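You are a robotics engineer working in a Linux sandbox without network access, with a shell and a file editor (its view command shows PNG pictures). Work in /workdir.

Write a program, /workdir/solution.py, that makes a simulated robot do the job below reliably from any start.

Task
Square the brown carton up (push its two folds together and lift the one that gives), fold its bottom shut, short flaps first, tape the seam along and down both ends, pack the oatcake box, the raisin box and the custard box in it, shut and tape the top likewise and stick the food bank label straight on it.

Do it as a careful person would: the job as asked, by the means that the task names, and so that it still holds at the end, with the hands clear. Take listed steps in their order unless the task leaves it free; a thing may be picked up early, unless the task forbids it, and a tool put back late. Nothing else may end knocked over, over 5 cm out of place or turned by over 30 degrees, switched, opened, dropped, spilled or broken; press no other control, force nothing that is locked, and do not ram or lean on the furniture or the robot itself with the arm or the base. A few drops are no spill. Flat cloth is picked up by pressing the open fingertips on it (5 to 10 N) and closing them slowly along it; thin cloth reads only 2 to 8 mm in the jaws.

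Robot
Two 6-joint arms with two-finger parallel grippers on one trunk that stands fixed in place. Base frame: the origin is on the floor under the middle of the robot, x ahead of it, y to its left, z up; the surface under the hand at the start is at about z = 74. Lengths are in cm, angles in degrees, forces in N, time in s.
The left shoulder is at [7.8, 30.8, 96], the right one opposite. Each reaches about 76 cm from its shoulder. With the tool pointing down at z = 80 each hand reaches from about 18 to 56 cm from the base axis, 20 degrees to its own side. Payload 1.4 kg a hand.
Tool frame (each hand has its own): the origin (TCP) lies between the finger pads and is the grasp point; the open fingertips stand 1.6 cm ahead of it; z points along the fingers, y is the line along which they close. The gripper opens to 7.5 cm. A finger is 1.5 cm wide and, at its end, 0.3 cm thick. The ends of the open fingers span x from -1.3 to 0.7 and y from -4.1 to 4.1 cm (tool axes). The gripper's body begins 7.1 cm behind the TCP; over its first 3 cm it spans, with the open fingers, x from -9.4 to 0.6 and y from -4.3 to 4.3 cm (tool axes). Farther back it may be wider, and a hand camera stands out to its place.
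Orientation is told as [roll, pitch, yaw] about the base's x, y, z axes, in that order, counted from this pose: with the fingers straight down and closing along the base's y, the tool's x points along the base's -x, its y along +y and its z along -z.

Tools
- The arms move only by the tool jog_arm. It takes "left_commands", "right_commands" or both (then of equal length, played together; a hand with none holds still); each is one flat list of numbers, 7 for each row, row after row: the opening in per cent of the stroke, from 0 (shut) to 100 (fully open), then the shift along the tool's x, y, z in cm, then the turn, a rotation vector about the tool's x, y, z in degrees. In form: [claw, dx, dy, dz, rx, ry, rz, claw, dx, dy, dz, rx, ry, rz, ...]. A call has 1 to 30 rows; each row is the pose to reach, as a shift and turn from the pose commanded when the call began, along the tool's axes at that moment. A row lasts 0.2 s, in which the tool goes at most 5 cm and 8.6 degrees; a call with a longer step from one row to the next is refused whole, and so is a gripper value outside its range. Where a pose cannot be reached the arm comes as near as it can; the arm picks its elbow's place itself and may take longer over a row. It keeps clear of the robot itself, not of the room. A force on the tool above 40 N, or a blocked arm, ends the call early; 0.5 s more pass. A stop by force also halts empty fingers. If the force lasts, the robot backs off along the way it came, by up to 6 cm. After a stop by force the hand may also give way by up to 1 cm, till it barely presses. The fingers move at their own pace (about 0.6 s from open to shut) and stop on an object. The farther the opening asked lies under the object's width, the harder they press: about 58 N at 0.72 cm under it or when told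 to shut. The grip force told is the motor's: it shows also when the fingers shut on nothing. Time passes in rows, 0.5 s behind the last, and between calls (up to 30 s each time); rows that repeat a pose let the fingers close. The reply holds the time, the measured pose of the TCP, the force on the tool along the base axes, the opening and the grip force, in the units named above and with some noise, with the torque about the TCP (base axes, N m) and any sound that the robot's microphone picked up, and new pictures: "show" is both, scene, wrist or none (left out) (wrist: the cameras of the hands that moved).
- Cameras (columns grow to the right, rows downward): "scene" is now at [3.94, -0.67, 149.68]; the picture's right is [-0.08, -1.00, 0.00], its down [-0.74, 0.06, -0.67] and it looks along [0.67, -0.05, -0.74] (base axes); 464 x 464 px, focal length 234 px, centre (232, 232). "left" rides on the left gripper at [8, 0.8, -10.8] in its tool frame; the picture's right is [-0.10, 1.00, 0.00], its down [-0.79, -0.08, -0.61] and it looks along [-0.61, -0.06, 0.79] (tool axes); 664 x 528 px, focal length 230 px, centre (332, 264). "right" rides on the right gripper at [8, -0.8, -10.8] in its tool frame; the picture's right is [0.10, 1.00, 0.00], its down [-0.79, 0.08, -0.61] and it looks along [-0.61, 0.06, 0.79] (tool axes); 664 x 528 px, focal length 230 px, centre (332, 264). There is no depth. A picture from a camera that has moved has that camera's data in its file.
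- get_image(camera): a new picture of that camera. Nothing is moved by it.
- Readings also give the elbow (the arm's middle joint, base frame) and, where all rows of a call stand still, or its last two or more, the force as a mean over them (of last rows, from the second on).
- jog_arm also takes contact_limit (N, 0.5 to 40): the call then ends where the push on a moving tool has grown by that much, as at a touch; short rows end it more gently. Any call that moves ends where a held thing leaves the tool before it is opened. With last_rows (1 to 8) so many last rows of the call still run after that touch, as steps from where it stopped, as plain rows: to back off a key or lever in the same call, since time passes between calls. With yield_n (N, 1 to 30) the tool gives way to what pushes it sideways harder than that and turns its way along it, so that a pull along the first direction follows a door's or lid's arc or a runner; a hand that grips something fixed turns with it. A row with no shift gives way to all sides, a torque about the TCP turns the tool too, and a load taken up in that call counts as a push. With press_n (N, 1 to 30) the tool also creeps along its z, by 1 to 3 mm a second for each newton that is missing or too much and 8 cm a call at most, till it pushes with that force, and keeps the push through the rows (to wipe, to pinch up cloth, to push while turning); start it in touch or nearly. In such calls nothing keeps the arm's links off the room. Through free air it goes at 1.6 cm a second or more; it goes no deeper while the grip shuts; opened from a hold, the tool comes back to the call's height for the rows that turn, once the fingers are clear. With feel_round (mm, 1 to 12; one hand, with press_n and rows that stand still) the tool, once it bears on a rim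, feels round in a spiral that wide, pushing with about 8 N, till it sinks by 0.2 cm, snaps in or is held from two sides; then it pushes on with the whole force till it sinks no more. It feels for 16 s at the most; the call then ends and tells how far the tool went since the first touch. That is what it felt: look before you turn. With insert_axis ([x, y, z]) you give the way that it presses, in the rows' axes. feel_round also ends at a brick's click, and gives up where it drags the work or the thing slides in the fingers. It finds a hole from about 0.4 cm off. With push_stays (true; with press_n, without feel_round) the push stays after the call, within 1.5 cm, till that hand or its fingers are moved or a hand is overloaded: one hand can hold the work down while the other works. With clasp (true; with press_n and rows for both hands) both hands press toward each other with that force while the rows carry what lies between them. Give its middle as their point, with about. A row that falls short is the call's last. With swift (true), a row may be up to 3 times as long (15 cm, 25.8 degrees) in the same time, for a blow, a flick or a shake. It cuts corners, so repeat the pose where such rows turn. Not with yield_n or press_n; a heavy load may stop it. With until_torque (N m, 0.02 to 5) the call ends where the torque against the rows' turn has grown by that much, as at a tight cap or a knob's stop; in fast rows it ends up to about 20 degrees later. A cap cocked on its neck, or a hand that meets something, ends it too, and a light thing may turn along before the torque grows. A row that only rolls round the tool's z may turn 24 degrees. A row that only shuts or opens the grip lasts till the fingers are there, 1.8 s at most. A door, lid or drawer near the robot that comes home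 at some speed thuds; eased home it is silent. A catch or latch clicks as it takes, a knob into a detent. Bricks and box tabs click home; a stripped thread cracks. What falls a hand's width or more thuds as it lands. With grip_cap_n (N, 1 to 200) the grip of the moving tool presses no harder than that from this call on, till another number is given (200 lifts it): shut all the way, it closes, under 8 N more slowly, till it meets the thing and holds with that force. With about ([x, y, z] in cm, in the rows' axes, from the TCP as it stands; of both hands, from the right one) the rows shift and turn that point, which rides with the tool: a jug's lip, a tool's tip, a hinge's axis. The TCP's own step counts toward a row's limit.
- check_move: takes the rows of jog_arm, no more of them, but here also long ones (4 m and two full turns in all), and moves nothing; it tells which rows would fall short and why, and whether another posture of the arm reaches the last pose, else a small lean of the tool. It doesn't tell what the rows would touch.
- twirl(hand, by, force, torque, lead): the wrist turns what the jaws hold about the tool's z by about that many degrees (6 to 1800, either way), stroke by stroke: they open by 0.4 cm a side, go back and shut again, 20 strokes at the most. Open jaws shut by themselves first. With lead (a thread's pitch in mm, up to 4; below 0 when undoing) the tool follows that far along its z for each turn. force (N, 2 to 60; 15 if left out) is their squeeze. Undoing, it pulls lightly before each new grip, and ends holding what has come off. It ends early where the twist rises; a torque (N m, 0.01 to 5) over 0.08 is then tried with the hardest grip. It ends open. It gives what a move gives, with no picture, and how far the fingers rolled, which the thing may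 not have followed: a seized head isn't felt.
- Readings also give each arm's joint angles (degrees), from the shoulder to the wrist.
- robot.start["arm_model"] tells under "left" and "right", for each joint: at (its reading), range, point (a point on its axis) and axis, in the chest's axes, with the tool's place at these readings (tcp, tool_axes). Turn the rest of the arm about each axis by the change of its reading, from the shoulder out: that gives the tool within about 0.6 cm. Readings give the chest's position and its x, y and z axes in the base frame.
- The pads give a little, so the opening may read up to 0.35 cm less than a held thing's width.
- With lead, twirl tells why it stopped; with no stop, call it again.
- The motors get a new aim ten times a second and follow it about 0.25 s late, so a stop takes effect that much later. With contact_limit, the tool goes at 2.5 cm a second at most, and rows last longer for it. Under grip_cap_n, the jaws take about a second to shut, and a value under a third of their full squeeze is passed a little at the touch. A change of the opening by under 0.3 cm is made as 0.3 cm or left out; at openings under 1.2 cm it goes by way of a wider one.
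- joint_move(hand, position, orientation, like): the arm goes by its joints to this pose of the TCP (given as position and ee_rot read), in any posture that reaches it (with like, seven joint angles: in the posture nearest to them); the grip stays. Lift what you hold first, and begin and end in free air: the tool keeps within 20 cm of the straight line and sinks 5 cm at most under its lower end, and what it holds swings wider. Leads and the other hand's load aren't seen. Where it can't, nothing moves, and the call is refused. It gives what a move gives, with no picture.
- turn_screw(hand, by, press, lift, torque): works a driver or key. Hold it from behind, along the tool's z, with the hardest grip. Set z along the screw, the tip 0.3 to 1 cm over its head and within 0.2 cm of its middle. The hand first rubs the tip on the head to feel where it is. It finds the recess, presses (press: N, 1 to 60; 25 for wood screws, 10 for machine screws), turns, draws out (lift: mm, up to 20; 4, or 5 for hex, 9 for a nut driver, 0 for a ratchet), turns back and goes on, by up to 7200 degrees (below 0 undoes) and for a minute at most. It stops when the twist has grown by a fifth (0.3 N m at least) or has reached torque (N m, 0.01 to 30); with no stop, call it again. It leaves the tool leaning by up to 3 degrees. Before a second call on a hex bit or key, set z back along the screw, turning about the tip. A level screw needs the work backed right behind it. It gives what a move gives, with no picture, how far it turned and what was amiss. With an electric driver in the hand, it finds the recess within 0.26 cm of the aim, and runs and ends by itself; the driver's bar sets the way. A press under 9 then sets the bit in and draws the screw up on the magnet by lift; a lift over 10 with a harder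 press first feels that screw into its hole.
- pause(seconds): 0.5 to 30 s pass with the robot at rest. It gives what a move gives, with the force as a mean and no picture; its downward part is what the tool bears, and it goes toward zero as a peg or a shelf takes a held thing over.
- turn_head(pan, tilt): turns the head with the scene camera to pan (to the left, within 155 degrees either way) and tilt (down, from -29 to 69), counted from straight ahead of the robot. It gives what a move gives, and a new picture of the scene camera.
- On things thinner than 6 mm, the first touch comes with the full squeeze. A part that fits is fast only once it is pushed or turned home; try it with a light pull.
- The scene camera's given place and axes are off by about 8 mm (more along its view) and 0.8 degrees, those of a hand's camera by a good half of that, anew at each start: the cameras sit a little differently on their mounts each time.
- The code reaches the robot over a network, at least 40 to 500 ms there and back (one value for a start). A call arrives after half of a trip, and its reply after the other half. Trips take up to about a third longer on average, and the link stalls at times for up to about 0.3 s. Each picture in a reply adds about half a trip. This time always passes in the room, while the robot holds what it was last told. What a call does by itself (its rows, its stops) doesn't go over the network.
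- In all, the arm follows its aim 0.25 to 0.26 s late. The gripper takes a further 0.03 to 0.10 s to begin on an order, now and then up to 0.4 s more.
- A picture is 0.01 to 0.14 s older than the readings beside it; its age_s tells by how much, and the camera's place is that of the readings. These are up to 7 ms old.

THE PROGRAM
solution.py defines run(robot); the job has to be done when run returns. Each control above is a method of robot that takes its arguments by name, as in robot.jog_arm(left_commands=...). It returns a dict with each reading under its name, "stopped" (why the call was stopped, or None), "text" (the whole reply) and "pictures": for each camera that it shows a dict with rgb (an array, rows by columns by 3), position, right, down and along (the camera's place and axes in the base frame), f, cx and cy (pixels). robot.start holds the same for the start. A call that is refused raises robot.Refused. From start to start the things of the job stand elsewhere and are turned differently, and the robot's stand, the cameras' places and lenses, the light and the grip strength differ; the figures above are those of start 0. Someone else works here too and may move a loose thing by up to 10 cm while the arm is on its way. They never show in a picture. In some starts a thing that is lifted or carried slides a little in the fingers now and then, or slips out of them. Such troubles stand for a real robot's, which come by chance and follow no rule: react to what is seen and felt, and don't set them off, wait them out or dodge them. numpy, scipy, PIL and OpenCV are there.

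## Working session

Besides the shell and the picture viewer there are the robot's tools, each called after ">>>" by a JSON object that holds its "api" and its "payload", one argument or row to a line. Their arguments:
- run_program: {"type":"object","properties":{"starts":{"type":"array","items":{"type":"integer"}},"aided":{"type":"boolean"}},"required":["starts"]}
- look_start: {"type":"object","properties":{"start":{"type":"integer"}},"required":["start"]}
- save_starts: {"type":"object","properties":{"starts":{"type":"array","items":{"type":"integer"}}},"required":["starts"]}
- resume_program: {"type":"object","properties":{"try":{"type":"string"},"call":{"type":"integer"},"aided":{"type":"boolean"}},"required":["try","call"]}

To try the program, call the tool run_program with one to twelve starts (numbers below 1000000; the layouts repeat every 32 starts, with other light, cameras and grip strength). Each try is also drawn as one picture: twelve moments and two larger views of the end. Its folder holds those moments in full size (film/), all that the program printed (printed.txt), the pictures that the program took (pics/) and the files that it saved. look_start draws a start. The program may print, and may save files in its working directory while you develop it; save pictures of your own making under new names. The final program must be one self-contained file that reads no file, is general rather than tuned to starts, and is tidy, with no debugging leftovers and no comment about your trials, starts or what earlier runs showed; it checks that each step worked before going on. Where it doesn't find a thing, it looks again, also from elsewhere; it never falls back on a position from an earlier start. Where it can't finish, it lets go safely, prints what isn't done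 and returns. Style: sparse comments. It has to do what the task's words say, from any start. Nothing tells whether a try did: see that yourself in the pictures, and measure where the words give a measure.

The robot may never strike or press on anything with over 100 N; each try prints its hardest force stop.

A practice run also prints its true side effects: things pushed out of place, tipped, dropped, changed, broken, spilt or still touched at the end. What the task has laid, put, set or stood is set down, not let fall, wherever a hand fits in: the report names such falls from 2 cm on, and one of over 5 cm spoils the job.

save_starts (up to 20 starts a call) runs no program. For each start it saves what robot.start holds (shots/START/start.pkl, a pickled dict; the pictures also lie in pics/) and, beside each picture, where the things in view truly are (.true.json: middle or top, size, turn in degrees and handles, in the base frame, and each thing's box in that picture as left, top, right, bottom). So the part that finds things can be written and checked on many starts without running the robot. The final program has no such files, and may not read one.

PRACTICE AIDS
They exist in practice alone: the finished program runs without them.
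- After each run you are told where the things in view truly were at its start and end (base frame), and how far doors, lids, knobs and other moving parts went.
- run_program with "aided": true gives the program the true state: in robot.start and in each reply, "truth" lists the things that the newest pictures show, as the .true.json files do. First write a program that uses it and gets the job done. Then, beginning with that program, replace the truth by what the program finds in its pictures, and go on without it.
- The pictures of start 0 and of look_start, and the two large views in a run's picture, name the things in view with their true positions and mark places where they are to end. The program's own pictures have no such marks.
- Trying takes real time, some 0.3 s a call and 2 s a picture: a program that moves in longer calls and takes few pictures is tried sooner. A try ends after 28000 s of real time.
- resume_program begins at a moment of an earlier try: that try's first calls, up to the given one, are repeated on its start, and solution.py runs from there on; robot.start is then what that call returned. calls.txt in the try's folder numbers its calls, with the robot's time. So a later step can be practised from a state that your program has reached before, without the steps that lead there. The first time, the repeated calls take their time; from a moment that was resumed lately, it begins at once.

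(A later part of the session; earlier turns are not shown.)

```bash
cd /workdir; grep -n "^    def \|^class \|^def " src/job.py src/poses.py src/bot.py src/eyes.py | cut -c1-150
```

```text
src/job.py:5:class Worker(Body):
src/job.py:6:    def __init__(self, robot):
src/job.py:16:    def blocks(self, *without):
src/job.py:19:    def slack(self, hand, aims, *without):
src/job.py:31:    def go(self, left=None, right=None, **options):
src/job.py:35:    def one(self, hand, aims, **options):
src/job.py:38:    def both(self, aims, **options):
src/job.py:41:    def leave(self, hand):
src/job.py:45:    def wait(self, seconds):
src/job.py:48:    def look(self):
src/job.py:54:    def peer(self, hand):
src/job.py:62:    def seek(self, name, finder):
src/job.py:79:    def survey(self):
src/job.py:89:    def find_gun(self):
src/job.py:97:    def find_label(self, needed):
src/job.py:104:    def likeliest(self, sight, forms, guesses=()):
src/job.py:108:    def find_carton(self, *forms):
src/job.py:115:    def expect(self, place, form=None):
src/job.py:119:    def unmoved(self, name, old, new, within):
src/job.py:125:    def confirm_carton(self):
src/job.py:129:    def back_off(self):
src/job.py:151:    def attempt(self, step, *args, tries=6):
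src/job.py:164:class Job(Worker):
src/job.py:165:    def begin(self):
src/job.py:172:    def make_room(self):
src/job.py:198:    def spot(self):
src/job.py:206:    def verge(self):
src/job.py:210:    def grasps(self, name, options):
src/job.py:219:    def lift_box(self, name, grasp):
src/job.py:241:    def release(self, by):
src/job.py:245:    def set_box(self, name, place, grasp):
src/job.py:252:    def parking(self, name, grasp, handy):
src/job.py:268:    def park(self, name):
src/job.py:279:    def clear_table(self):
src/job.py:292:    def opening_slack(self, flat):
src/job.py:304:    def flat_place(self, flat):
src/job.py:314:    def drag(self, flat, place):
src/job.py:325:    def lay_out(self):
src/job.py:336:    def pin(self, flat):
src/job.py:365:    def see_fold(self, flat):
src/job.py:375:    def square_up(self):
src/job.py:407:    def tip_up(self, lying, spot):
src/job.py:431:    def stand_up(self, hinge, form):
src/job.py:451:    def clasp(self, aim, force):
src/job.py:464:    def swing(self, goal, turn, lying=False):
src/job.py:481:    def shove(self, by):
src/job.py:494:    def position(self, place=None, taped_end=False):
src/job.py:509:    def topple(self):
src/job.py:529:    def touch_flaps(self, aims, confirm=True):
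src/job.py:538:    def crease(self, carton, long, hands, angles, brace=None):
src/job.py:562:    def leave_flaps(self, carton, long, angles):
src/job.py:565:    def fold_short(self):
src/job.py:587:    def long_flaps(self):
src/job.py:594:    def fold_far(self, carton, start):
src/job.py:610:    def fold_near(self, carton, start):
src/job.py:623:    def fold_packed(self, carton, start):
src/job.py:650:    def fold_long(self):
src/job.py:665:    def hold(self, carton):
src/job.py:679:    def confirm_gun(self, gun):
src/job.py:682:    def swivel_gun(self, to):
src/job.py:704:    def gun_slack(self, gun):
src/job.py:707:    def gun_station(self, gun):
src/job.py:716:    def grip_gun(self, gun, width):
src/job.py:726:    def lay_gun(self, place, aim, *away):
src/job.py:736:    def fetch_gun(self, gun):
src/job.py:766:    def ready_gun(self):
src/job.py:779:    def stow_gun(self):
src/job.py:789:    def take_gun(self):
src/job.py:803:    def run_tape(self, carton):
src/job.py:852:    def tape_end(self, second):
src/job.py:872:    def pack(self, name):
src/job.py:904:    def take_label(self):
src/job.py:926:    def stick_label(self):
src/job.py:954:    def smooth_label(self):
src/job.py:967:    def plan(self):
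src/poses.py:20:class Gun(Block):
src/poses.py:23:    def __init__(self, foot, yaw, size=(0, 0, 0)):
src/poses.py:26:    def rim(self):
src/poses.py:29:    def gap(self, s):
src/poses.py:33:class Tumbled(Gun):
src/poses.py:37:    def __init__(self, foot, yaw, lie):
src/poses.py:42:    def at(self, x=0, y=0, z=0):
src/poses.py:45:    def faces(self, eye):
src/poses.py:49:def eased(hand, aim):
src/poses.py:56:def box_aim(box, grasp, up=0, grip=None):
src/poses.py:65:def pack_grasps(name):
src/poses.py:69:def pack_way(carton, size, count):
src/poses.py:79:def off_body(hand, aims, margin):
src/poses.py:81:    def gap(aim):
src/poses.py:88:def drag_aim(flat, hand, z, f=(0, 0, 0)):
src/poses.py:94:def pin_aims(flat):
src/poses.py:96:    def aim(x, f, pitch, side=28, roll=100):
src/poses.py:104:def raise_aim(flat, floor, angle, out=0, f=0):
src/poses.py:115:def upend_aim(lying, angle, pitch=None, depth=2.5, up=0.5, grip=0):
src/poses.py:122:def corner(carton, skew, far, left):
src/poses.py:127:def flap_axes(carton, hand, long, angle):
src/poses.py:133:def flap_aim(carton, hinge, hand, long, angle, out=0, push=0, down=0):
src/poses.py:147:def hold_aim(carton, hinge, z, f=0, brace=0):
src/poses.py:151:def swivel_aim(gun, turn, up=0, grip=None):
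src/poses.py:155:def fallen_aim(gun, turn):
src/poses.py:160:def gun_aim(gun, up=0, grip=100):
src/poses.py:164:def roller_aim(carton, hinge, roller, y, z, fy=0, fz=0):
src/poses.py:169:def inspect_aim(carton, hinge):
src/poses.py:173:def clasp_aim(centre, way, reach, hand, tilt, out=0, f=0, lead=0):
src/poses.py:180:def shove_aim(carton, hand, way, out=0):
src/poses.py:186:def topple_aim(carton, edge, hand, angle, out=0, f=0):
src/poses.py:194:def label_aim(label, hand, depth, up, grip, tilt):
src/poses.py:198:def stick_aim(place, hand, tilt, back, up, grip=0):
src/poses.py:203:def rub_aim(place, hand, x, y, up, f=0):
src/poses.py:208:def spacing(a, b):
src/poses.py:212:def blend(a, b, t, period=180):
src/bot.py:9:class Trouble(Exception):
src/bot.py:13:class Aim:
src/bot.py:16:    def __init__(self, p, R, at=TIP, f=(0, 0, 0), grip=None):
src/bot.py:19:    def point(self, at):
src/bot.py:22:    def but(self, by=(0, 0, 0), **changes):
src/bot.py:27:    def joints(self, hand):
src/bot.py:34:class Arm:
src/bot.py:35:    def __init__(self, hand, reading):
src/bot.py:41:    def read(self, reading):
src/bot.py:46:    def settle(self):
src/bot.py:51:    def point(self, at=None):
src/bot.py:54:    def command(self, aim):
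src/bot.py:66:def between(hand, a, b, t, swing):
src/bot.py:76:def span(a, b, step, turn):
src/bot.py:80:class Body:
src/bot.py:81:    def __init__(self, robot):
src/bot.py:86:    def blocks(self):
src/bot.py:89:    def take(self, reply):
src/bot.py:95:    def move(self, left=None, right=None, step=4.0, turn=7.5, hold=0, swing=False, **options):
src/bot.py:114:    def play(self, rows, **options):
src/bot.py:144:    def play_on(self, queue, **options):
src/bot.py:151:    def steady(self, *hands, within=0.15, tries=3):
src/bot.py:166:    def shape(self, hand, q):
src/bot.py:174:    def leeway(self, q, hands):
src/bot.py:179:    def routes(self, start, goal):
src/bot.py:195:    def travel(self, left=None, right=None, **options):
src/bot.py:226:    def rest(self, *hands):
src/bot.py:233:    def align(self, arm):
src/eyes.py:9:class View:
src/eyes.py:12:    def __init__(self, picture, mount=(0, 0, 0, 0, 0, 0)):
src/eyes.py:18:    def pixels(self, points):
src/eyes.py:22:    def rays(self, pixels):
src/eyes.py:26:    def onto(self, pixels, z):
src/eyes.py:32:def sample(image, pixels):
src/eyes.py:37:def grid(xs, ys, z):
src/eyes.py:41:def fit_mount(picture, edges, crossing, reaches, spread):
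src/eyes.py:59:def find_mount(picture):
src/eyes.py:61:    def crossing(pixels):
src/eyes.py:74:def table_shade(view):
src/eyes.py:82:    def terms(p):
src/eyes.py:96:def ramp(v, low, high):
src/eyes.py:100:def colours(shade):
src/eyes.py:118:def blobs(mask, join=1):
src/eyes.py:125:def fingers(shade):
src/eyes.py:129:def find_hand_mount(picture, white, arm):
src/eyes.py:141:def paint(shape, outlines, zoom=1, holes=0):
src/eyes.py:150:def match(view, mask, model, starts, steps, seen, holes=0):
src/eyes.py:161:    def cover(numbers):
src/eyes.py:164:    def score(numbers):
src/eyes.py:168:    def climb(numbers, sizes):
src/eyes.py:186:def filled(mask, pixels):
src/eyes.py:192:def cuboid(size):
src/eyes.py:196:def drum(gun, radius, levels):
src/eyes.py:200:def handle(gun):
src/eyes.py:204:def red_parts(x, y, yaw):
src/eyes.py:209:def gun_parts(gun, eye):
src/eyes.py:216:def feeder_parts(x, y, yaw):
src/eyes.py:222:def tube_parts(x, y, yaw, angle):
src/eyes.py:227:class Form:
src/eyes.py:230:    def __init__(self, size, model=None, turns=range(-90, 90, 15), more=((),)):
src/eyes.py:234:def standing(hinge, short=90, near=90, far=90):
src/eyes.py:236:    def parts(x, y, yaw):
src/eyes.py:245:def limp_parts(x, y, yaw, skew):
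src/eyes.py:256:def unfolded(carton, form):
src/eyes.py:261:class Sight:
src/eyes.py:264:    def __init__(self, view, white, arms=()):
src/eyes.py:273:    def area(self, points):
src/eyes.py:276:    def share(self, kind, points):
src/eyes.py:279:    def patches(self, kind, region, least, join=0.3, seen=1):
src/eyes.py:287:    def table(self):
src/eyes.py:295:    def box(self, name, region):
src/eyes.py:310:    def gun(self, region):
src/eyes.py:322:    def tumbled_gun(self, region, carton):
src/eyes.py:347:    def label(self, region):
src/eyes.py:360:    def label_again(self, label, R):
src/eyes.py:368:    def card(self, region, gun, form, guess=None):
src/eyes.py:388:    def open_above(self, carton):
src/eyes.py:395:    def near_flap(self, carton, hinge):
src/eyes.py:402:    def tape(self, points, bare):
src/eyes.py:406:    def taped(self, carton, height, side):
src/eyes.py:413:    def tape_down(self, carton, hinge):
src/eyes.py:420:    def along_seam(self, carton, hinge):
src/eyes.py:434:    def roller(self, carton, hinge, y):
src/eyes.py:445:    def seam(self, view, carton, hinge, beyond):
src/eyes.py:453:    def label_end(self, guess, side):
src/eyes.py:466:    def stuck_label(self, carton, place):
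```

```bash
cd /workdir; sed -n 1,530p src/job.py
```

```text
# ---------------------------------------------------------------- looking and recovering

class Worker(Body):
    def __init__(self, robot):
        super().__init__(robot)
        self.table = Block((65, -10, TABLE - 10), 0, (90, 150, 10))
        self.things, self.packed, self.missed, self.put_down = {}, [], [], None
        self.form, self.hinge, self.limp, self.fallen = FLAT_FORM, None, True, False
        self.label = self.gun_home = self.feeder_home = self.holder = None
        pictures = robot.start['pictures']
        self.white = {hand: table_shade(View(pictures[hand]))[1] for hand in HANDS}
        self.mount = {hand: find_hand_mount(pictures[hand], self.white[hand], self.arm[hand]) for hand in HANDS}

    def blocks(self, *without):
        return [self.table] + [b for name, b in self.things.items() if name not in without]

    def slack(self, hand, aims, *without):
        """The least room, in cm, that these aims leave to the joints' limits and to things not meant to be touched."""
        least = np.inf
        for aim in aims:
            q, margin = aim.joints(hand)
            if margin < 0:
                return margin - 10
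            s = balls(hand, q, (aim.grip or 0) * 0.075)
            asked = balls(hand, q + give(hand, q, aim.p, aim.f)) if aim.f.any() else s
            least = min(least, margin / 3, off_plate(s), off_plate(asked), *(b.gap(s) for b in self.blocks(*without)[1:]))
        return least

    def go(self, left=None, right=None, **options):
        if not self.move(left, right, **options):
            raise Trouble('an arm was stopped')

    def one(self, hand, aims, **options):
        self.go(**{hand: aims}, **options)

    def both(self, aims, **options):
        self.go(*map(aims, HANDS), **options)

    def leave(self, hand):
        way, self.arm[hand].way_out = self.arm[hand].way_out, []
        self.one(hand, way, step=1.5)

    def wait(self, seconds):
        self.take(self.robot.pause(seconds=seconds))

    def look(self):
        view = View(self.robot.get_image(camera='scene')['pictures']['scene'], self.mount['scene'])
        arms = np.vstack([self.shape(h, ik(h, arm.p, arm.R)[0]) for h, arm in self.arm.items()])
        self.sight = Sight(view, table_shade(view)[0], arms)
        return self.sight

    def peer(self, hand):
        """A look through a hand's camera, with the dark fingers left out."""
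        sight = Sight(View(self.robot.get_image(camera=hand)['pictures'][hand], self.mount[hand]), self.white[hand])
        arm = self.arm[hand]
        wedge = sight.area([arm.point(A(0.7, s * (arm.width / 2 + y), z)) for s in (1, -1) for y, z in ((1, 2.4), (6, -6), (6, -13))])
        sight.seen = 1 - cv2.dilate(cv2.medianBlur(fingers(sight.shade), 15), KERNEL) * wedge
        return sight

    def seek(self, name, finder):
        """Finds a thing in the newest picture, or else from other places."""
        found = finder(self.sight)
        for pan, tilt in ((25, 62), (-25, 62)):
            if found is None:
                self.take(self.robot.turn_head(pan=pan, tilt=tilt))
                found = finder(self.look())
                self.take(self.robot.turn_head(**HEAD))
        for hand in HANDS:
            if found is None:
                self.travel(**{hand: LOOKOUT[hand]})
                found = finder(self.peer(hand))
                self.rest()
        if found is None:
            raise Trouble(f'the {name} is not to be seen as it should be')
        return found

    def survey(self):
        self.rest()
        self.look()
        for name in BOXES:
            if name not in self.packed:
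                self.things[name] = self.seek(name, lambda sight: sight.box(name, self.top))
        self.find_gun()
        self.find_label(self.label is None)
        note(self, 'survey')

    def find_gun(self):
        def finder(sight):
            gun = None if self.fallen else sight.gun(self.top)
            return gun or self.gun_home and sight.tumbled_gun(Block((self.edge + 23, -35, TABLE), 0, (46, 80, 5)), self.things['carton'])

        self.things['gun'] = self.seek('tape gun', finder)
        self.fallen = isinstance(self.things['gun'], Tumbled)

    def find_label(self, needed):
        def finder(sight):
            return sight.label(Block((self.edge + 36, self.side - 50, TABLE), 0, (36, 100, 5)))

        self.label = self.seek('label', finder) if needed else finder(self.sight) or self.label
        self.things['feeder'] = Block(self.label.at(1.4), self.label.yaw, (14.2, 12, 7.6))

    def likeliest(self, sight, forms, guesses=()):
        fits = [(sight.card(self.top, self.things.get('gun'), form, guess), form) for form, guess in zip_longest(forms, guesses)]
        return max((f for f in fits if f[0] and f[0].fit > (0.8 if f[1] is LYING_FORM else 0.88)), key=lambda f: f[0].fit, default=None)

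    def find_carton(self, *forms):
        """Surveys the table and finds the carton in the form it last had, or in the likeliest of those given."""
        self.survey()
        self.things['carton'], self.form = self.seek('carton', lambda sight: self.likeliest(sight, forms or [self.form]))
        note(self, 'carton')
        return self.things['carton']

    def expect(self, place, form=None):
        self.form = form or self.form
        self.things['carton'] = Block(place.foot, place.yaw, self.form.size)

    def unmoved(self, name, old, new, within):
        note(self, 'unmoved', name, new and (new.foot - old.foot)[:2], new and round(wrap(new.yaw - old.yaw, 180), 1), getattr(new, 'fit', ''))
        if new is None or norm(new.foot - old.foot) > within or abs(wrap(new.yaw - old.yaw, 180)) > 5 * within:
            raise Trouble(f'the {name} has moved')
        return new

    def confirm_carton(self):
        carton = self.things['carton']
        self.unmoved('carton', carton, self.look().card(self.top, self.things.get('gun'), self.form, carton), 1.6)

    def back_off(self):
        """Sets down what a hand still holds and takes both hands clear."""
        for hand, arm in self.arm.items():
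            if arm.width < 1 and arm.load:
                arm.held = arm.load = self.put_down = None
                self.fallen |= hand == 'right'
            way, arm.way_out, arm.loose = arm.way_out, [], arm.loose and self.holder is not None
            if not way and norm(arm.p - REST[hand].p) > 4:
                grip = arm.grip if arm.held is not None or arm.grip < 5 and arm.width < 0.15 else min(100, arm.width / 0.075 + 30)
                here = Aim(arm.p, arm.R, TCP, grip=grip)
                backward = -arm.R[:, 2] * (arm.held is None)
                options = [here.but(by) for by in (backward * 5 + Z * 3, backward * 2 + Z * 5, Z * 5, Z * 2)]
                way = [here, next((aim for aim in options if self.slack(hand, [aim], *self.things) > 0), here)]
            if way:
                self.move(**{hand: way}, step=1.2)
                self.align(arm)
        for _ in range(3):
            try:
                return self.put_down and self.put_down()
            except Trouble as trouble:
                print(f'setting down: {trouble}')

    def attempt(self, step, *args, tries=6):
        for left in reversed(range(tries)):
            try:
                return step(*args)
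            except Trouble as trouble:
                print(f'{step.__name__}: {trouble}')
                self.back_off()
                if not left:
                    raise


# ---------------------------------------------------------------- the job

class Job(Worker):
    def begin(self):
        self.rest()
        self.mount['scene'] = find_mount(self.take(self.robot.turn_head(**HEAD))['pictures']['scene'])
        self.edge, self.side = self.look().table()
        self.top = Block((self.edge + 26, self.side - 63, TABLE), 0, (52, 126, 5))
        self.find_carton()

    def make_room(self):
        """Eases the label feeder back a little where it leaves the carton too little room."""
        for _ in range(3):
            self.find_carton()
            label, self.feeder_home = self.label, self.feeder_home or self.label
            by = min(56 - self.things['feeder'].corners()[:, 0].min(), 4 - norm(label.foot - self.feeder_home.foot))
            if by < 0.7:
                return
            way = (-3, 4), (-2.5, -5.7), (1, -5.7), (3.2, -5.7)
            ways = [(hand, [label_aim(label, hand, *at, 0, tilt) for at in way]) for hand in HANDS for tilt in (56, 52)]
            hand, way = max(ways, key=lambda way: min(self.slack(*way, 'feeder'), 2))
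            arm, along = self.arm[hand], label.W @ X
            self.travel(**{hand: way[0]})
            self.one(hand, way[1:3], step=2)
            self.steady(hand)
            arm.way_out = way[2::-1]
            self.one(hand, way[3], step=0.6)
            start, push, moved = arm.point(), 7, 0
            while push < 26 and moved < by - 0.4:
                self.one(hand, way[3].but(along * moved, p=start, f=along * push - Z * 2), step=0.5)
                gained = (arm.point() - start) @ along - moved
                push, moved = push + np.clip(3 - 3.5 * gained, -3, 2.5), moved + gained
                note(self, 'feeder', 'food bank label', moved, push)
            self.leave(hand)

    @property
    def spot(self):
        """Where the carton is worked on."""
        limit = self.things['feeder'].corners()[:, 0].min() - 15
        return Block((max(min(39, limit), self.edge + 9), -1, TABLE), 0, self.form.size)

    # ------------------------------------------------------------ boxes

    @property
    def verge(self):
        """How far to the left the boxes have to lie to be out of the way."""
        return min(25.5, self.side - 21)

    def grasps(self, name, options):
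        box, rated = self.things[name], []
        for grasp in options:
            aims = [box_aim(box, grasp, up, 100) for up in (0, 5)]
            if min(aim.joints('left')[1] for aim in aims) > 3:
                room = min(self.slack('left', aims[:1], name), 0.5)
                rated.append((np.abs(grasp) @ (3, 0.5, 2, 0) - room * 25 + self.missed.count((name, grasp)) * 15, room, grasp))
        return [grasp for _, room, grasp in sorted(rated) if room > -0.8]

    def lift_box(self, name, grasp):
        box = self.things[name]
        self.travel(box_aim(box, grasp, 5, 100))
        self.go(box_aim(box, grasp, 3.2))
        box = blend(box, self.unmoved(name, box, self.peer('left').box(name, Block(box.foot, 0, (24, 24, 4))), 2.4), 0.9)
        self.go(box_aim(box, grasp, 2.8))
        self.steady('left')
        self.missed.append((name, grasp))
        self.go(box_aim(box, grasp), step=1)
        if self.left.p[2] > self.left.aim.point(TCP)[2] + 1.4 + abs(grasp[2]) / 40:
            raise Trouble(f'a finger came down on the {name}')
        self.go(box_aim(box, grasp, grip=0), hold=5, grip_cap_n=12)
        note(self, 'box', name, self.left.width)
        if abs(self.left.width - box.size[1]) > 0.7:
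            raise Trouble(f'missed the {name}')
        del self.things[name], self.missed[-1]
        aim = self.left.aim
        along = aim.R.T @ box.W
        self.left.held = np.array([[*(aim.at + along @ A(x, 0, 2)), 3] for x in np.linspace(-1, 1, 3) * (box.size[0] / 2 - 2)])
        self.left.load, self.put_down = (1.2, aim.at), lambda: self.set_box(name, box, grasp)
        self.go(box_aim(box, grasp, 5.5), step=2)

    def release(self, by):
        self.left.held = self.left.load = self.put_down = None
        self.go(self.left.aim.but(grip=min(100, (self.left.width + by) / 0.075)), hold=3)

    def set_box(self, name, place, grasp):
        self.travel(box_aim(place, grasp, 5.5))
        self.go([box_aim(place, grasp, 1.5), box_aim(place, grasp, -0.2)], step=1.2)
        self.release(1.7)
        self.things[name] = place
        self.go(box_aim(place, grasp, 5))

    def parking(self, name, grasp, handy):
        """A free place at the left for a box held so; if handy, one where an upright hand can take it again."""
        box, level = self.things[name], (grasp[0], grasp[1], 0, grasp[3])
        others = self.blocks(name)[1:] + [Block((50, self.verge - 42, TABLE), 0, (70, 80, 5))]
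        places = [Block((x, y, TABLE), yaw, box.size) for x in np.arange(max(self.edge + 4.5, 27), 64, 1.5)
                  for y in np.arange(self.side - 4.5, self.verge + 2.5, -1) for yaw in (0, 90, 180, -90)]
        for place in sorted(places, key=lambda b: b.foot[0] - b.foot[1] + abs(wrap(b.yaw - box.yaw)) / 40):
            rim = place.rim()
            if rim[:, 0].min() < self.edge + 1.5 or rim[:, 1].max() > self.side - 1.5 or min(b.gap(rim) for b in others) < 2.7:
                continue
            slack = [self.slack('left', [box_aim(place, g, up, 97) for up in (0, 5.5)], name)
                     for g in (level, *pack_grasps(name))]
            if slack[0] > 0.5 and (not handy or max(slack[1:]) > 1):
                return place, level
        return None

    def park(self, name):
        options = [(shift, pitch, side, turn) for turn in (0, 180) for shift in (0, 2, -2)
                   for pitch in range(-50, 51, 10) for side in (0, 8, -8, 16, -16, 24, -24)]
        for handy, grasp in product((True, False), self.grasps(name, options)[:6]):
            found = self.parking(name, grasp, handy)
            if found:
                self.lift_box(name, grasp)
                self.set_box(name, *found)
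                return True
        return False

    def clear_table(self):
        zone = Block((50, self.verge - 40, TABLE), 0, (70, 80, 5))
        for _ in range(6):
            self.find_carton()
            names = [name for name in BOXES if name in self.things and zone.gap(self.things[name].rim()) < 0]
            if not names:
                return
            if not any(self.park(name) for name in sorted(names, key=lambda name: -self.things[name].foot[1])):
                break
        raise Trouble('no way to move the boxes aside')

    # ------------------------------------------------------------ squaring up

    def opening_slack(self, flat):
        swept = Block(flat.at(0, 6), flat.yaw, (25.2, 49.4, 15))
        room = min(spacing(b, swept) for name, b in self.things.items() if name != 'carton')
        room = min(room, flat.at(-14, 6)[0] - self.edge, flat.corners()[:, 0].min() - self.edge + 2)
        if room < 0:
            return room - 3
        tube = Block(flat.at(0, 7.6), flat.yaw, TUBE)
        feel, hold = pin_aims(flat)
        right = [raise_aim(flat, 0.2, a, out) for a, out in ((0, 2.5), (45, 0), (90, 0), (140, 0))]
        right += [upend_aim(tube, 0, *more, grip=100) for more in ((45, -2.5), (27, 2.5, 0))]
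        return min(room, self.slack('right', right, 'carton'), self.slack('left', [feel.but(Z * 5, f=Z * 0), feel, hold], 'carton'))

    def flat_place(self, flat):
        places = [Block((x, y, TABLE), yaw, FLAT) for x in np.arange(35, 54, 1.0) for y in range(-26, -3, 2) for yaw in range(-20, 21, 5)]
        places.sort(key=lambda b: norm(b.foot - flat.foot) + abs(b.yaw - flat.yaw) / 6 + abs(b.yaw) / 4 + abs(b.foot[1] + 13) / 3)
        best = -np.inf, None
        for place in places:
            best = max(best, (self.opening_slack(place), place), key=lambda b: b[0])
            if best[0] > 1.2:
                break
        return best

    def drag(self, flat, place):
        self.travel(*(drag_aim(flat, h, 6) for h in HANDS))
        self.confirm_carton()
        self.both(lambda h: drag_aim(flat, h, 0.2), step=1.5)
        z = {h: self.arm[h].point()[2] - TABLE for h in HANDS}
        way = [blend(flat, place, t) for t in np.linspace(0, 1, 5)]
        pull = {h: unit(drag_aim(place, h, 0).p - drag_aim(flat, h, 0).p + 1e-3) * 3 - Z * 6 for h in HANDS}
        self.both(lambda h: [drag_aim(flat, h, z[h], -Z * 6)] + [drag_aim(b, h, z[h], pull[h]) for b in way], step=1.2)
        self.both(lambda h: [drag_aim(place, h, z[h], -Z * 3), drag_aim(place, h, z[h]), drag_aim(place, h, 6)])
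        self.expect(place)

    def lay_out(self):
        """Slides the flat carton to where both hands can open it."""
        for _ in range(3):
            flat = self.things['carton']
            slack, place = self.flat_place(flat)
            note(self, 'lay', place.foot, place.yaw, slack, self.opening_slack(flat))
            if self.opening_slack(flat) > min(slack - 0.5, 0.7) and abs(flat.yaw) < 22:
                return
            self.drag(flat, place)
            self.find_carton()

    def pin(self, flat):
        """Gets the left fingertip onto the lower layer; returns the table's height as the right one reads it."""
        def aim(x, z, press=0):
            return feel.but(flat.W @ A(x + 1.6, 0, z), f=-Z * press)

        (feel, hold), over = pin_aims(flat), raise_aim(flat, 0, 0, 2.5)
        self.travel(aim(-1.6, 5), over.but(Z * 8))
        self.confirm_carton()
        self.go(aim(-1.6, -0.8), over.but(-Z * 0.6), step=1.2)
        z, floor = (self.arm[h].point()[2] - TABLE for h in HANDS)
        self.go(aim(-1.6, z, 11))
        bare, x, up = self.left.point()[2], 1.0, np.interp(flat.foot[1], [-24, -16], [0.3, 0.45])
        for _ in range(5):
            self.left.way_out = [aim(x, z + 0.7), aim(x - 2.5, z + 2), aim(x - 2.5, 7)]
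            self.go([aim(x - 2.6, z + up + 0.4), aim(x - 1.8, z + up), aim(x, z + up)], step=0.5)
            height = self.left.point()[2] - TABLE - z
            self.go(aim(x, z + 0.35, 11))
            thickness = self.left.point()[2] - bare
            note(self, 'pin', height, thickness)
            if 0.12 < thickness < 0.55:
                hold = hold.but(p=self.left.aim.p)
                self.go(hold, turn=3)
                self.left.way_out = [hold.but(flat.W @ A(*by), f=Z * 0) for by in ((0, 0, 0.4), (-2, 0, 1.7), (-3, 0, 7))]
                note(self, 'pinned', hold.f)
                return floor
            self.go([aim(x, z + 2), aim(x - 2.6, z + 2)], step=1)
            x, up = x + 0.8 * (thickness < 0.55), up - height + (0.7 if thickness < 0.55 else 0.85)
        raise Trouble('found no hold on the lower layer')

    def see_fold(self, flat):
        """The carton's outline when flat, and how far its wall stands up, with the hands on it."""
        guesses = flat, Block(flat.at(0, 7.6), flat.yaw, TUBE)
        carton, self.form = self.likeliest(self.look(), (FLAT_FORM, TUBE_FORM), guesses) or (None, self.form)
        if carton is None:
            raise Trouble('lost sight of the carton')
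        self.things['carton'] = carton
        note(self, 'carton')
        return unfolded(carton, self.form)

    def square_up(self):
        flat, angle = unfolded(self.find_carton(FLAT_FORM, TUBE_FORM), self.form)
        if angle > 85:
            return
        if self.form is FLAT_FORM:
            self.lay_out()
            flat = self.things['carton']
        floor = self.pin(flat)
        flat, angle = self.see_fold(flat)
        self.go(right=[raise_aim(flat, floor + 0.25, max(angle - 20, 0), out) for out in (2, -2.4)], step=0.6)
        touch = (self.right.aim.p - self.right.point()) @ flat.W @ Y - 2 if angle < 5 else 0
        note(self, 'under', touch)
        self.go(right=[raise_aim(flat, floor, max(a, angle - 20), touch * (1 - a / 90), 6 if a < 5 else 4.5)
                       for a in (0, 3, 10, 20, 30, 45, 60)], step=1.2)
        note(self, 'raised')
        if self.see_fold(flat)[1] < 40:
            raise Trouble('the fold did not come up')
        bend = 139
        for _ in range(3):
            self.go(right=[raise_aim(flat, floor, a, 0, 4) for a in np.linspace(75, bend, 6)], step=1.2)
            note(self, 'bent', bend)
            self.wait(8)
            self.go(right=[raise_aim(flat, floor, a, 1) for a in (bend - 10, 112, 100)] + [raise_aim(flat, floor, 88, 5)], step=1.5)
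            angle = self.see_fold(flat)[1]
            if not 55 < angle < 88:
                break
            bend = min(bend + (91 - angle) * 1.5, 152)
        self.go(right=self.right.aim.but((0, -3, 3)))
        self.leave('left')
        if unfolded(self.find_carton(FLAT_FORM, TUBE_FORM), self.form)[1] < 84:
            raise Trouble('the carton is not square')

    def tip_up(self, lying, spot):
        """Takes the lying carton by its upper near flap, draws it upright and carries it to the spot."""
        near = Block(lying.at(spot.foot[0] - lying.at(lying.size[0] / 2 + WIDE)[0]), lying.yaw, lying.size)
        goal = Block(spot.at(-lying.size[0] / 2 - WIDE - 1, np.clip(near.foot[1] - spot.foot[1], 0, 5) * self.limp), spot.yaw, lying.size)
        way = [upend_aim(lying, 0, 50, -3, grip=100).but((0, -3, 2)), upend_aim(lying, 0, 45, -2.5, 0, 100), upend_aim(lying, 0, up=0, grip=100)]
        self.travel(right=way[0])
        self.confirm_carton()
        self.right.way_out, self.right.loose = way[::-1], True
        self.go(right=way[1:], step=2)
        self.go(right=[upend_aim(lying, 0, up=0, grip=45), upend_aim(lying, 10, grip=32), upend_aim(lying, 20, grip=20)], step=1.5)
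        self.go(right=upend_aim(lying, 20), hold=4, grip_cap_n=20)
        note(self, 'pinched', self.right.width)
        if not 0.1 < self.right.width < 1:
            raise Trouble('missed the flap')
        self.right.way_out, self.right.loose = [upend_aim(near, 70, 55, -4, grip=100)], False
        self.go(right=[upend_aim(blend(lying, near, min((a - 20) / 40, 1)), a, up=a / 55) for a in range(27, 91, 9)], step=2, turn=3)
        note(self, 'stood')
        self.right.way_out = []
        start, end = (upend_aim(place, 90, up=2.6) for place in (near, goal))
        self.go(right=[start, end.but(Y * np.clip(end.p[1] - start.p[1], -2, 2)), end], step=1.2, turn=3)
        note(self, 'carried')
        self.go(right=[upend_aim(goal, 90, up=0.3), upend_aim(goal, 90, up=0.3, grip=50)], step=1, hold=2)
        self.go(right=[upend_aim(goal, 90, 60, -5, grip=70), upend_aim(goal, 90, 50, -6, grip=70).but((-2, -3, 0))], step=1.5)

    def stand_up(self, hinge, form):
        upright = LIMP_FORM if self.limp else standing(hinge, 0, 0, 0)
        for _ in range(5):
            carton = self.find_carton(form, upright) if self.hinge == hinge else self.find_carton(form)
            right = upright if self.hinge == hinge and self.sight.open_above(carton) else form
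            if self.form is not right:
                carton = self.find_carton(right)
            if right is upright:
                return
            propped = carton.fit < 0.94 and spacing(carton, self.things['feeder']) < 1
            if propped or abs(carton.yaw) > 20 or self.slack('right', [upend_aim(carton, 0, up=0, grip=100)], 'carton') < -0.5:
                self.swing(A(max(43, self.edge + carton.size[0] / 2 + 1.4), -4, TABLE), -carton.yaw, True)
            else:
                self.hinge = hinge
                self.tip_up(carton, self.spot)
                self.expect(self.spot, upright)
        raise Trouble('the carton did not stand up')

    # ------------------------------------------------------------ moving the carton

    def clasp(self, aim, force):
        """Brings both fingertips onto opposite walls; returns how far out of their aims they bear."""
        self.travel(*(aim(h, 3.5, 0).but(Z * 2.5) for h in HANDS))
        self.confirm_carton()
        self.both(lambda h: aim(h, 1.5, 0), step=2)
        self.steady(*HANDS)
        self.both(lambda h: [aim(h, 0, 0), aim(h, -0.3, min(force, 4))], step=0.7)
        out = np.mean([(self.arm[h].point() - aim(h, 0, 0).p) @ (aim(h, 1, 0).p - aim(h, 0, 0).p) for h in HANDS])
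        note(self, 'clasp', round(out, 2))
        if abs(out) > 1.2:
            raise Trouble('the fingers did not meet the walls')
        return out

    def swing(self, goal, turn, lying=False):
        """Holds two opposite walls between shut fingertips, slides the carton and turns it as far as the arms allow."""
        def aim(h, out, f, t=0, up=0):
            centre = carton.foot + (goal - carton.foot) * t + Z * ((LYING[2] if lying else self.hinge) - 2.8 + up)
            return clasp_aim(centre, way + by * t, reach, h, 40 if lying or carton.size[2] < self.hinge + 6 else 48, out, f, lead * (t > 0))

        carton = self.things['carton']
        pairs = [(90 + wrap(carton.yaw + offset, 180), reach) for offset, reach in ((0, LONG), (90, WIDE))[:2 - lying]]
        strokes = [(np.clip(way + turn, 45, 135) - way, way, reach) for way, reach in pairs if abs(way - 90) < 53 or lying]
        by, way, reach = min(strokes, key=lambda s: abs(turn - s[0]))
        lead, force = np.clip(by / 5, -1, 1) * (0.3 + 0.55 * len(self.packed)), 2.5 if self.limp else 5 + 0.7 * len(self.packed)
        out = self.clasp(aim, force)
        self.both(lambda h: [aim(h, out, force, t) for t in np.linspace(0, 1, 9)], step=1, hold=1)
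        note(self, 'swung')
        self.both(lambda h: [aim(h, out, 0, 1), aim(h, 2, 0, 1), aim(h, 2.5, 0, 1, 3)], step=1)
        self.expect(Block(goal, carton.yaw + by, carton.size))

    def shove(self, by):
        """Pushes the carton away, or draws it nearer, by the two ends of a long wall."""
        carton, way = self.things['carton'], np.sign(by)
        goal = Block(carton.foot + X * by, 0, carton.size)
        self.travel(*(shove_aim(carton, h, way, 3).but((0, 2 * SIDE[h], 2)) for h in HANDS))
        self.confirm_carton()
        self.both(lambda h: shove_aim(carton, h, way, 1.5), step=2)
        self.steady(*HANDS)
        push = X * way * 0.5 * len(self.packed)
        self.both(lambda h: [shove_aim(place, h, way).but(f=push) for place in (carton, goal)], step=0.7, hold=1)
        self.both(lambda h: [shove_aim(goal, h, way, 1.5), shove_aim(goal, h, way, 2).but((0, 4 * SIDE[h], 3))], step=1.5)
        self.expect(goal)

    def position(self, place=None, taped_end=False):
        """Brings the standing carton square onto its place; if asked, with its taped end to the left."""
        for _ in range(9):
            carton, goal = self.find_carton(), (place or self.spot).foot
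            turn, off = -carton.yaw, carton.foot - goal
            if taped_end and self.sight.taped(carton, self.hinge + 0.3, -1) > self.sight.taped(carton, self.hinge + 0.3, 1) + 0.3:
                turn = (turn + 200) % 360 - 20 if abs(turn) < 20 else wrap(turn + 180)
            if abs(turn) > 8 or abs(off[1]) > 3:
                self.swing(goal, turn)
            elif not max(-1.6, self.edge + 8 - goal[0]) < off[0] < np.clip(42 - goal[0], 1.6, 3):
                self.shove(-off[0])
            else:
                return carton
        raise Trouble('the carton does not come into place')

    def topple(self):
        """Lets the shut carton down on its far side, pivoting between two fingertips."""
        def aim(h, out, f, angle=0):
            return topple_aim(carton, edge, h, angle, out, f)

        carton = self.find_carton(standing(UPTURNED))
        if self.sight.taped(carton, UPTURNED + 0.3, 1) < 0.3:
            return
        carton, edge = self.position(), self.spot.at(-6)
        out = self.clasp(aim, 7.5)
        self.both(lambda h: [aim(h, out, 7.5, a) for a in range(0, 91, 10)], step=1, hold=2)
        note(self, 'toppled')
        self.both(lambda h: [aim(h, out, 0, 90), aim(h, 2, 0, 90), aim(h, 3.5, 0, 90).but(Z * 3)], step=1)
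        self.expect(Block(edge + X * LYING[0] / 2, 0, LYING), LYING_FORM)
        carton = self.find_carton(LYING_FORM)
        if self.sight.taped(carton, LYING[2], 1) > 0.3:
            raise Trouble('the carton did not tip over')

    # ------------------------------------------------------------ flaps

    def touch_flaps(self, aims, confirm=True):
        """Brings fingertips onto flaps; aims gives their poses by how far off the card they are."""
```

```bash
cd /workdir; grep -n -E "BEGIN|END|Trouble|trouble|did not" runs/142_start18/full.txt | cut -c1-160 | tail -40
```

```text
226:topple: the carton did not tip over
239:topple: the carton did not tip over
257:topple: the carton did not tip over
275:topple: the carton did not tip over
276:TROUBLE topple the carton did not tip over 816.7
277:END topple 816.7
```

```bash
cd /workdir; sed -n 200,277p runs/142_start18/full.txt | cut -c1-190; sed -n 173,194p src/poses.py
```

```text
[roll t570] -11.40 -6.50 6.50 0 [-0. -11.3 -6.5] true [38.3 -13.5 -6.7] 93 walls [[38.2, 10.1]] [38.2 -1.1] Le[-0.2 0.1 -0.1] Re[-0.  0.1 0. ] lbf=94 rbf=94
  ! t573 heard: rip
[roll t573] -11.40 -1 6.50 0 [-0.1 -11.4 -1.2] true [38.1 -13.6 -1.4] 93 walls [[38.1, 10.1]] [38.2 -1.1] Le[-0.3 0.1 -0.1] Re[-0.1 0. -0.2] lbf=94 rbf=94
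[roll t574] -12.30 -0.20 2.50 0 [0.5 -11.8  0. ] true [38.8 -13.6 -0.2] 93 walls [[38.1, 10.1]] [38.2 -1.1] Le[-0.2 0.2 -0.1] Re[0.5 0.5 0.2] lbf=94 rbf=94
[roll t575] -12.30 0.40 2.50 0 [0.9 -10.4  1.6] true [39.2 -11.9  1.6] 94 walls [[38.1, 10.1]] [38.2 -1.1] Le[-0.2 0.2 -0.1] Re[0.9 1.9 1.2] lbf=94 rbf=94
[roll t576] -9.50 1.30 0 -2 [0.4 -8.9 1.7] true [38.6 -10.1  1.6] 93 walls [[38.1, 10.1]] [38.2 -1.1] Le[-0.3 0.2 -0.1] Re[0.4 0.6 0.4] btf=2 lbf=94 rbf=94
  ! t577 heard: rip
[roll t577] -9.70 1.30 0 -7.50 [0.4 -9.3 1.6] true [38.6 -10.  1.6] 93 walls [[38.1, 10.1]] [38.1 -1.1] Le[-0.3 0.2 -0.2] Re[0.4 0.4 0.3] btf=2 lbf=94 rbf=94
[roll t578] -9.90 1.50 0 -7.50 [0.4 -9.4 1.6] true [38.6 -9.9 1.7] 93 walls [[38.1, 10.1]] [38.1 -1.1] Le[-0.3 0.2 -0.2] Re[0.4 0.5 0.1] btf=2 lbf=94 rbf=94
  ! t582 heard: rip, rip
[roll t582] 2.10 1.80 0.90 -7.50 [-0.2 2.5 1.9] true [38.4 1.7 1.6] 92 walls [[38.1, 10.1]] [38.1 -1.1] Le[-0.3 0.2 -0.2] Re[-0.2 0.4 0.1] btf=2 lbf=94 rbf=94
  ! t586 heard: snap
[gundown t593] red[36.7, -56.3, 84.9] y56 t3 [34.9 -62.7 84.9] 2.18 Le[-0.3 0.2 -0.2] Re[0.1 -0.4 0.8] btf=2 lbf=94 rbf=94
[survey t614] fee[63.9 9.4]33 oat[26.4 42.3]-90 cus[36.1 43.3]-89 rai[45.2 44.2]90 gun[32.9 -64.6]56 lw=88
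[carton t614] [38.4 -1.1] -0.40 h18.0 a-0 fit1.00 lw=88
[taped t614] 1.00 5.80 lw=88
== tape2 614.0
[survey t614] fee[63.9 9.3]34 oat[26.5 42.3]90 cus[36.2 43.4]-89 rai[45.2 44.2]90 gun[33. -64.7]56 lw=88
[carton t614] [38.3 -1.1] -1.10 h18.0 a-1 fit1.00 lw=88
[survey t614] fee[63.9 9.4]33 oat[26.5 42.3]90 cus[36.1 43.3]-89 rai[45.1 44.2]89 gun[38. -52.8]55 lw=88
[carton t614] [38.3 -1.1] -0.70 h18.0 a-1 fit1.00 lw=88
[unmoved t620] carton [0. 0.] -0.40 1.00 Le[-0.1 -0.1 -0.1] Re[-0.1 0.2 0.1] btf=2 lbf=94 lw=88 rbf=94
[clasp t625] -0.17 Le[0.2 0.2 0.2] Re[0. -0.1 0. ] lbf=94 lw=88 rbf=94
[toppled t631] Le[-1. -0.4 0.3] Re[-0.2 -0.1 0.1] lbf=94 lw=88 rbf=94
[survey t637] fee[63.9 9.4]33 oat[26.5 42.3]90 cus[36.2 43.4]-88 rai[45.1 44.2]89 gun[38.1 -52.6]55 
[carton t637] [50. -1.1] 2.30 h15.8 a2 fit0.98 
topple: the carton did not tip over
[survey t637] fee[63.9 9.4]33 oat[26.5 42.3]90 cus[36.1 43.3]-89 rai[45.1 44.2]89 gun[38.1 -52.6]55 
[carton t637] [49. -1.1] 1.90 h18.0 a2 fit0.99 
[survey t637] fee[63.9 9.4]33 oat[26.5 42.3]90 cus[36.1 43.3]-89 rai[45.1 44.2]89 gun[38.1 -52.8]55 
[carton t637] [49. -1.1] 2.30 h18.0 a2 fit0.99 
[unmoved t647] carton [0. 0.] 0.00 1.00 Le[0.1 -0.  0.3] Re[0.5 0.3 0.7] ftf=2 lbf=94 lw=88 rbf=94
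[survey t662] fee[63.9 9.4]33 oat[26.5 42.3]90 cus[36.2 43.3]-88 rai[45.1 44.2]89 gun[38.2 -52.7]54 
[carton t662] [39.9 0.9] -0.70 h18.0 a-1 fit1.00 
[unmoved t666] carton [0. 0.] 0.40 1.00 Le[0. -0.1 -0. ] Re[0. 0. 0.] lbf=94 lw=88 rbf=94
[clasp t672] -0.21 Le[-0.2 0.1 -0.1] Re[-0.1 -0.1 0.1] lbf=94 lw=88 rbf=94
[toppled t678] Le[-0.6 -0.3 0.4] Re[-0.1 -0.1 0.4] lbf=94 lw=88 rbf=94
[survey t684] fee[63.9 9.4]33 oat[26.5 42.3]90 cus[36.2 43.3]-88 rai[45.2 44.3]89 gun[38.1 -52.6]55 
[carton t684] [49.4 -1. ] 4.50 h15.8 a4 fit0.98 
topple: the carton did not tip over
[survey t684] fee[63.9 9.4]33 oat[26.5 42.3]-90 cus[36.1 43.3]-90 rai[45.2 44.3]90 gun[38.1 -52.6]55 
[carton t684] [48.3 -1. ] 5.30 h18.0 a5 fit0.99 
[survey t684] fee[63.9 9.4]33 oat[26.5 42.3]-90 cus[36.1 43.3]-89 rai[45.1 44.2]89 gun[38.1 -52.6]55 
[carton t684] [48.3 -1. ] 5.60 h18.0 a6 fit0.99 
[unmoved t694] carton [0.1 0. ] 0.00 0.99 Le[0.1 -0.2 0.3] Re[0.2 0.3 0.3] lbf=93 lw=88 rbf=94
[survey t708] fee[63.9 9.4]33 oat[26.4 42.3]-90 cus[36.2 43.4]-88 rai[45.1 44.2]89 gun[38.2 -52.6]55 
[carton t708] [39.5 0.7] 11.20 h18.0 a11 fit0.99 
[unmoved t714] carton [0. -0.1] 0.40 0.99 Le[-0. 0. -0.] Re[-0.  0.1 0.1] lbf=93 lw=88 rbf=94
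[clasp t719] 0.17 Le[-0.2 0.4 -0.3] Re[0.2 -0.5 -0. ] lbf=93 lw=88 rbf=94
[swung t721] Le[-0.5 0.2 -0.3] Re[0.7 0.1 0.1] lbf=93 lw=88 rbf=94
[survey t728] fee[63.9 9.4]33 oat[26.5 42.3]-90 cus[36.2 43.4]-87 rai[45.2 44.2]90 gun[38. -52.8]55 lw=88
[carton t728] [39.4 -0.9] 4.10 h18.0 a4 fit1.00 lw=88
[unmoved t732] carton [-0.1 0. ] 0.00 1.00 Le[0. -0.1 -0. ] Re[-0.  0.1 0.2] lbf=93 lw=88 rbf=94
[clasp t738] -0.18 Le[-0.  0.1 0.2] Re[-0.2 -0.2 -0.2] lbf=93 lw=88 rbf=94
[toppled t744] Le[-0.3 -0.2 0.6] Re[-0.1 0.  0.3] lbf=93 lw=88 rbf=94
[survey t750] fee[63.9 9.4]33 oat[26.5 42.3]89 cus[36.2 43.3]-88 rai[45.1 44.2]89 gun[38.1 -52.6]55 
[carton t750] [49.3 -0.9] 4.90 h15.8 a5 fit0.98 
topple: the carton did not tip over
[survey t750] fee[63.9 9.4]33 oat[26.5 42.3]89 cus[36.1 43.3]-89 rai[45.1 44.2]89 gun[38.2 -52.6]55 
[carton t750] [48.2 -1. ] 5.20 h18.0 a5 fit0.99 
[survey t750] fee[63.9 9.4]33 oat[26.5 42.3]90 cus[36.1 43.3]-89 rai[45.2 44.2]90 gun[38.2 -52.6]54 
[carton t750] [48.3 -1. ] 4.50 h18.0 a4 fit0.99 
[unmoved t761] carton [0. 0.] -0.40 1.00 Le[0.2 -0.2 0.4] Re[0.3 0.1 0.8] lbf=93 lw=88 rbf=94
[survey t775] fee[63.9 9.4]33 oat[26.5 42.3]90 cus[36.2 43.4]-87 rai[45.2 44.2]90 gun[38.1 -52.8]55 
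[carton t775] [39.7 0.8] 12.10 h18.0 a12 fit0.99 
[unmoved t782] carton [0. 0.] 0.40 0.99 Le[0. -0.1 0.1] Re[0.1 0.1 0.2] lbf=93 lw=88 rbf=93
[clasp t787] 0.16 Le[-0.3 0.3 -0.3] Re[0.2 -0.5 -0.1] lbf=93 lw=88 rbf=93
[swung t790] Le[-0.4 0.2 -0.2] Re[0.7 0.1 0. ] lbf=93 lw=88 rbf=93
[survey t796] fee[63.9 9.4]33 oat[26.5 42.3]-90 cus[36.2 43.3]-88 rai[45.1 44.3]89 gun[38.2 -52.7]54 
[carton t796] [39.3 -0.8] 3.40 h18.0 a3 fit1.00 
[unmoved t801] carton [0.1 0. ] 0.40 1.00 Le[-0.1 -0.  0. ] Re[-0.2 0.1 0. ] lbf=93 lw=88 rbf=93
[clasp t805] -0.19 Le[-0.  0.1 0.2] Re[-0.1 -0.1 -0.2] lbf=93 lw=88 rbf=93
[toppled t811] Le[-0.4 -0.2 0.4] Re[-0.3 0.1 0.3] lbf=93 lw=88 rbf=93
[survey t817] fee[63.9 9.4]33 oat[26.5 42.3]90 cus[36.2 43.3]-88 rai[45.2 44.2]89 gun[38.1 -52.6]55 
[carton t817] [49.1 -1. ] 3.10 h15.8 a3 fit0.98 
topple: the carton did not tip over
TROUBLE topple the carton did not tip over 816.7
END topple 816.7
def clasp_aim(centre, way, reach, hand, tilt, out=0, f=0, lead=0):
    """A shut fingertip on the wall whose normal heads `way` (the left hand's), or on the one opposite."""
    outward = SIDE[hand] * A(cos(way), sin(way), 0)
    p = centre + outward * (reach + 0.4 + out) + np.cross(Z, outward) * lead
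    return eased(hand, Aim(p, lean(-SIDE[hand] * 74, tilt), f=-outward * f, grip=0))


def shove_aim(carton, hand, way, out=0):
    """A shut fingertip by the end of the near wall (way 1) or the far one (way -1)."""
    s, finger = SIDE[hand], 2.4 if carton.size[2] > 12 else 1.3
    return eased(hand, Aim(carton.at(-way * (WIDE + finger + out), s * 8.3, 7.5), carton.W @ lean(-s * (90 - 6 * way), 52), grip=0))


def topple_aim(carton, edge, hand, angle, out=0, f=0):
    """A shut fingertip as a pivot on an end wall, with the carton tipped over its far edge by an angle."""
    s, k = SIDE[hand], np.interp(angle, [0, 40], [0, 1])
    W = rotv(Z * carton.yaw * (1 - k))
    p = carton.at(WIDE) * (1 - k) + edge * k + W @ rotv(Y * angle) @ A(-12.3, s * (LONG + 0.4 + out), 12)
    return Aim(p, W @ rotv(-Y * 12) @ rotv(-X * 42 * s) @ DOWN, f=-W @ Y * s * f, grip=0)


def label_aim(label, hand, depth, up, grip, tilt):
```

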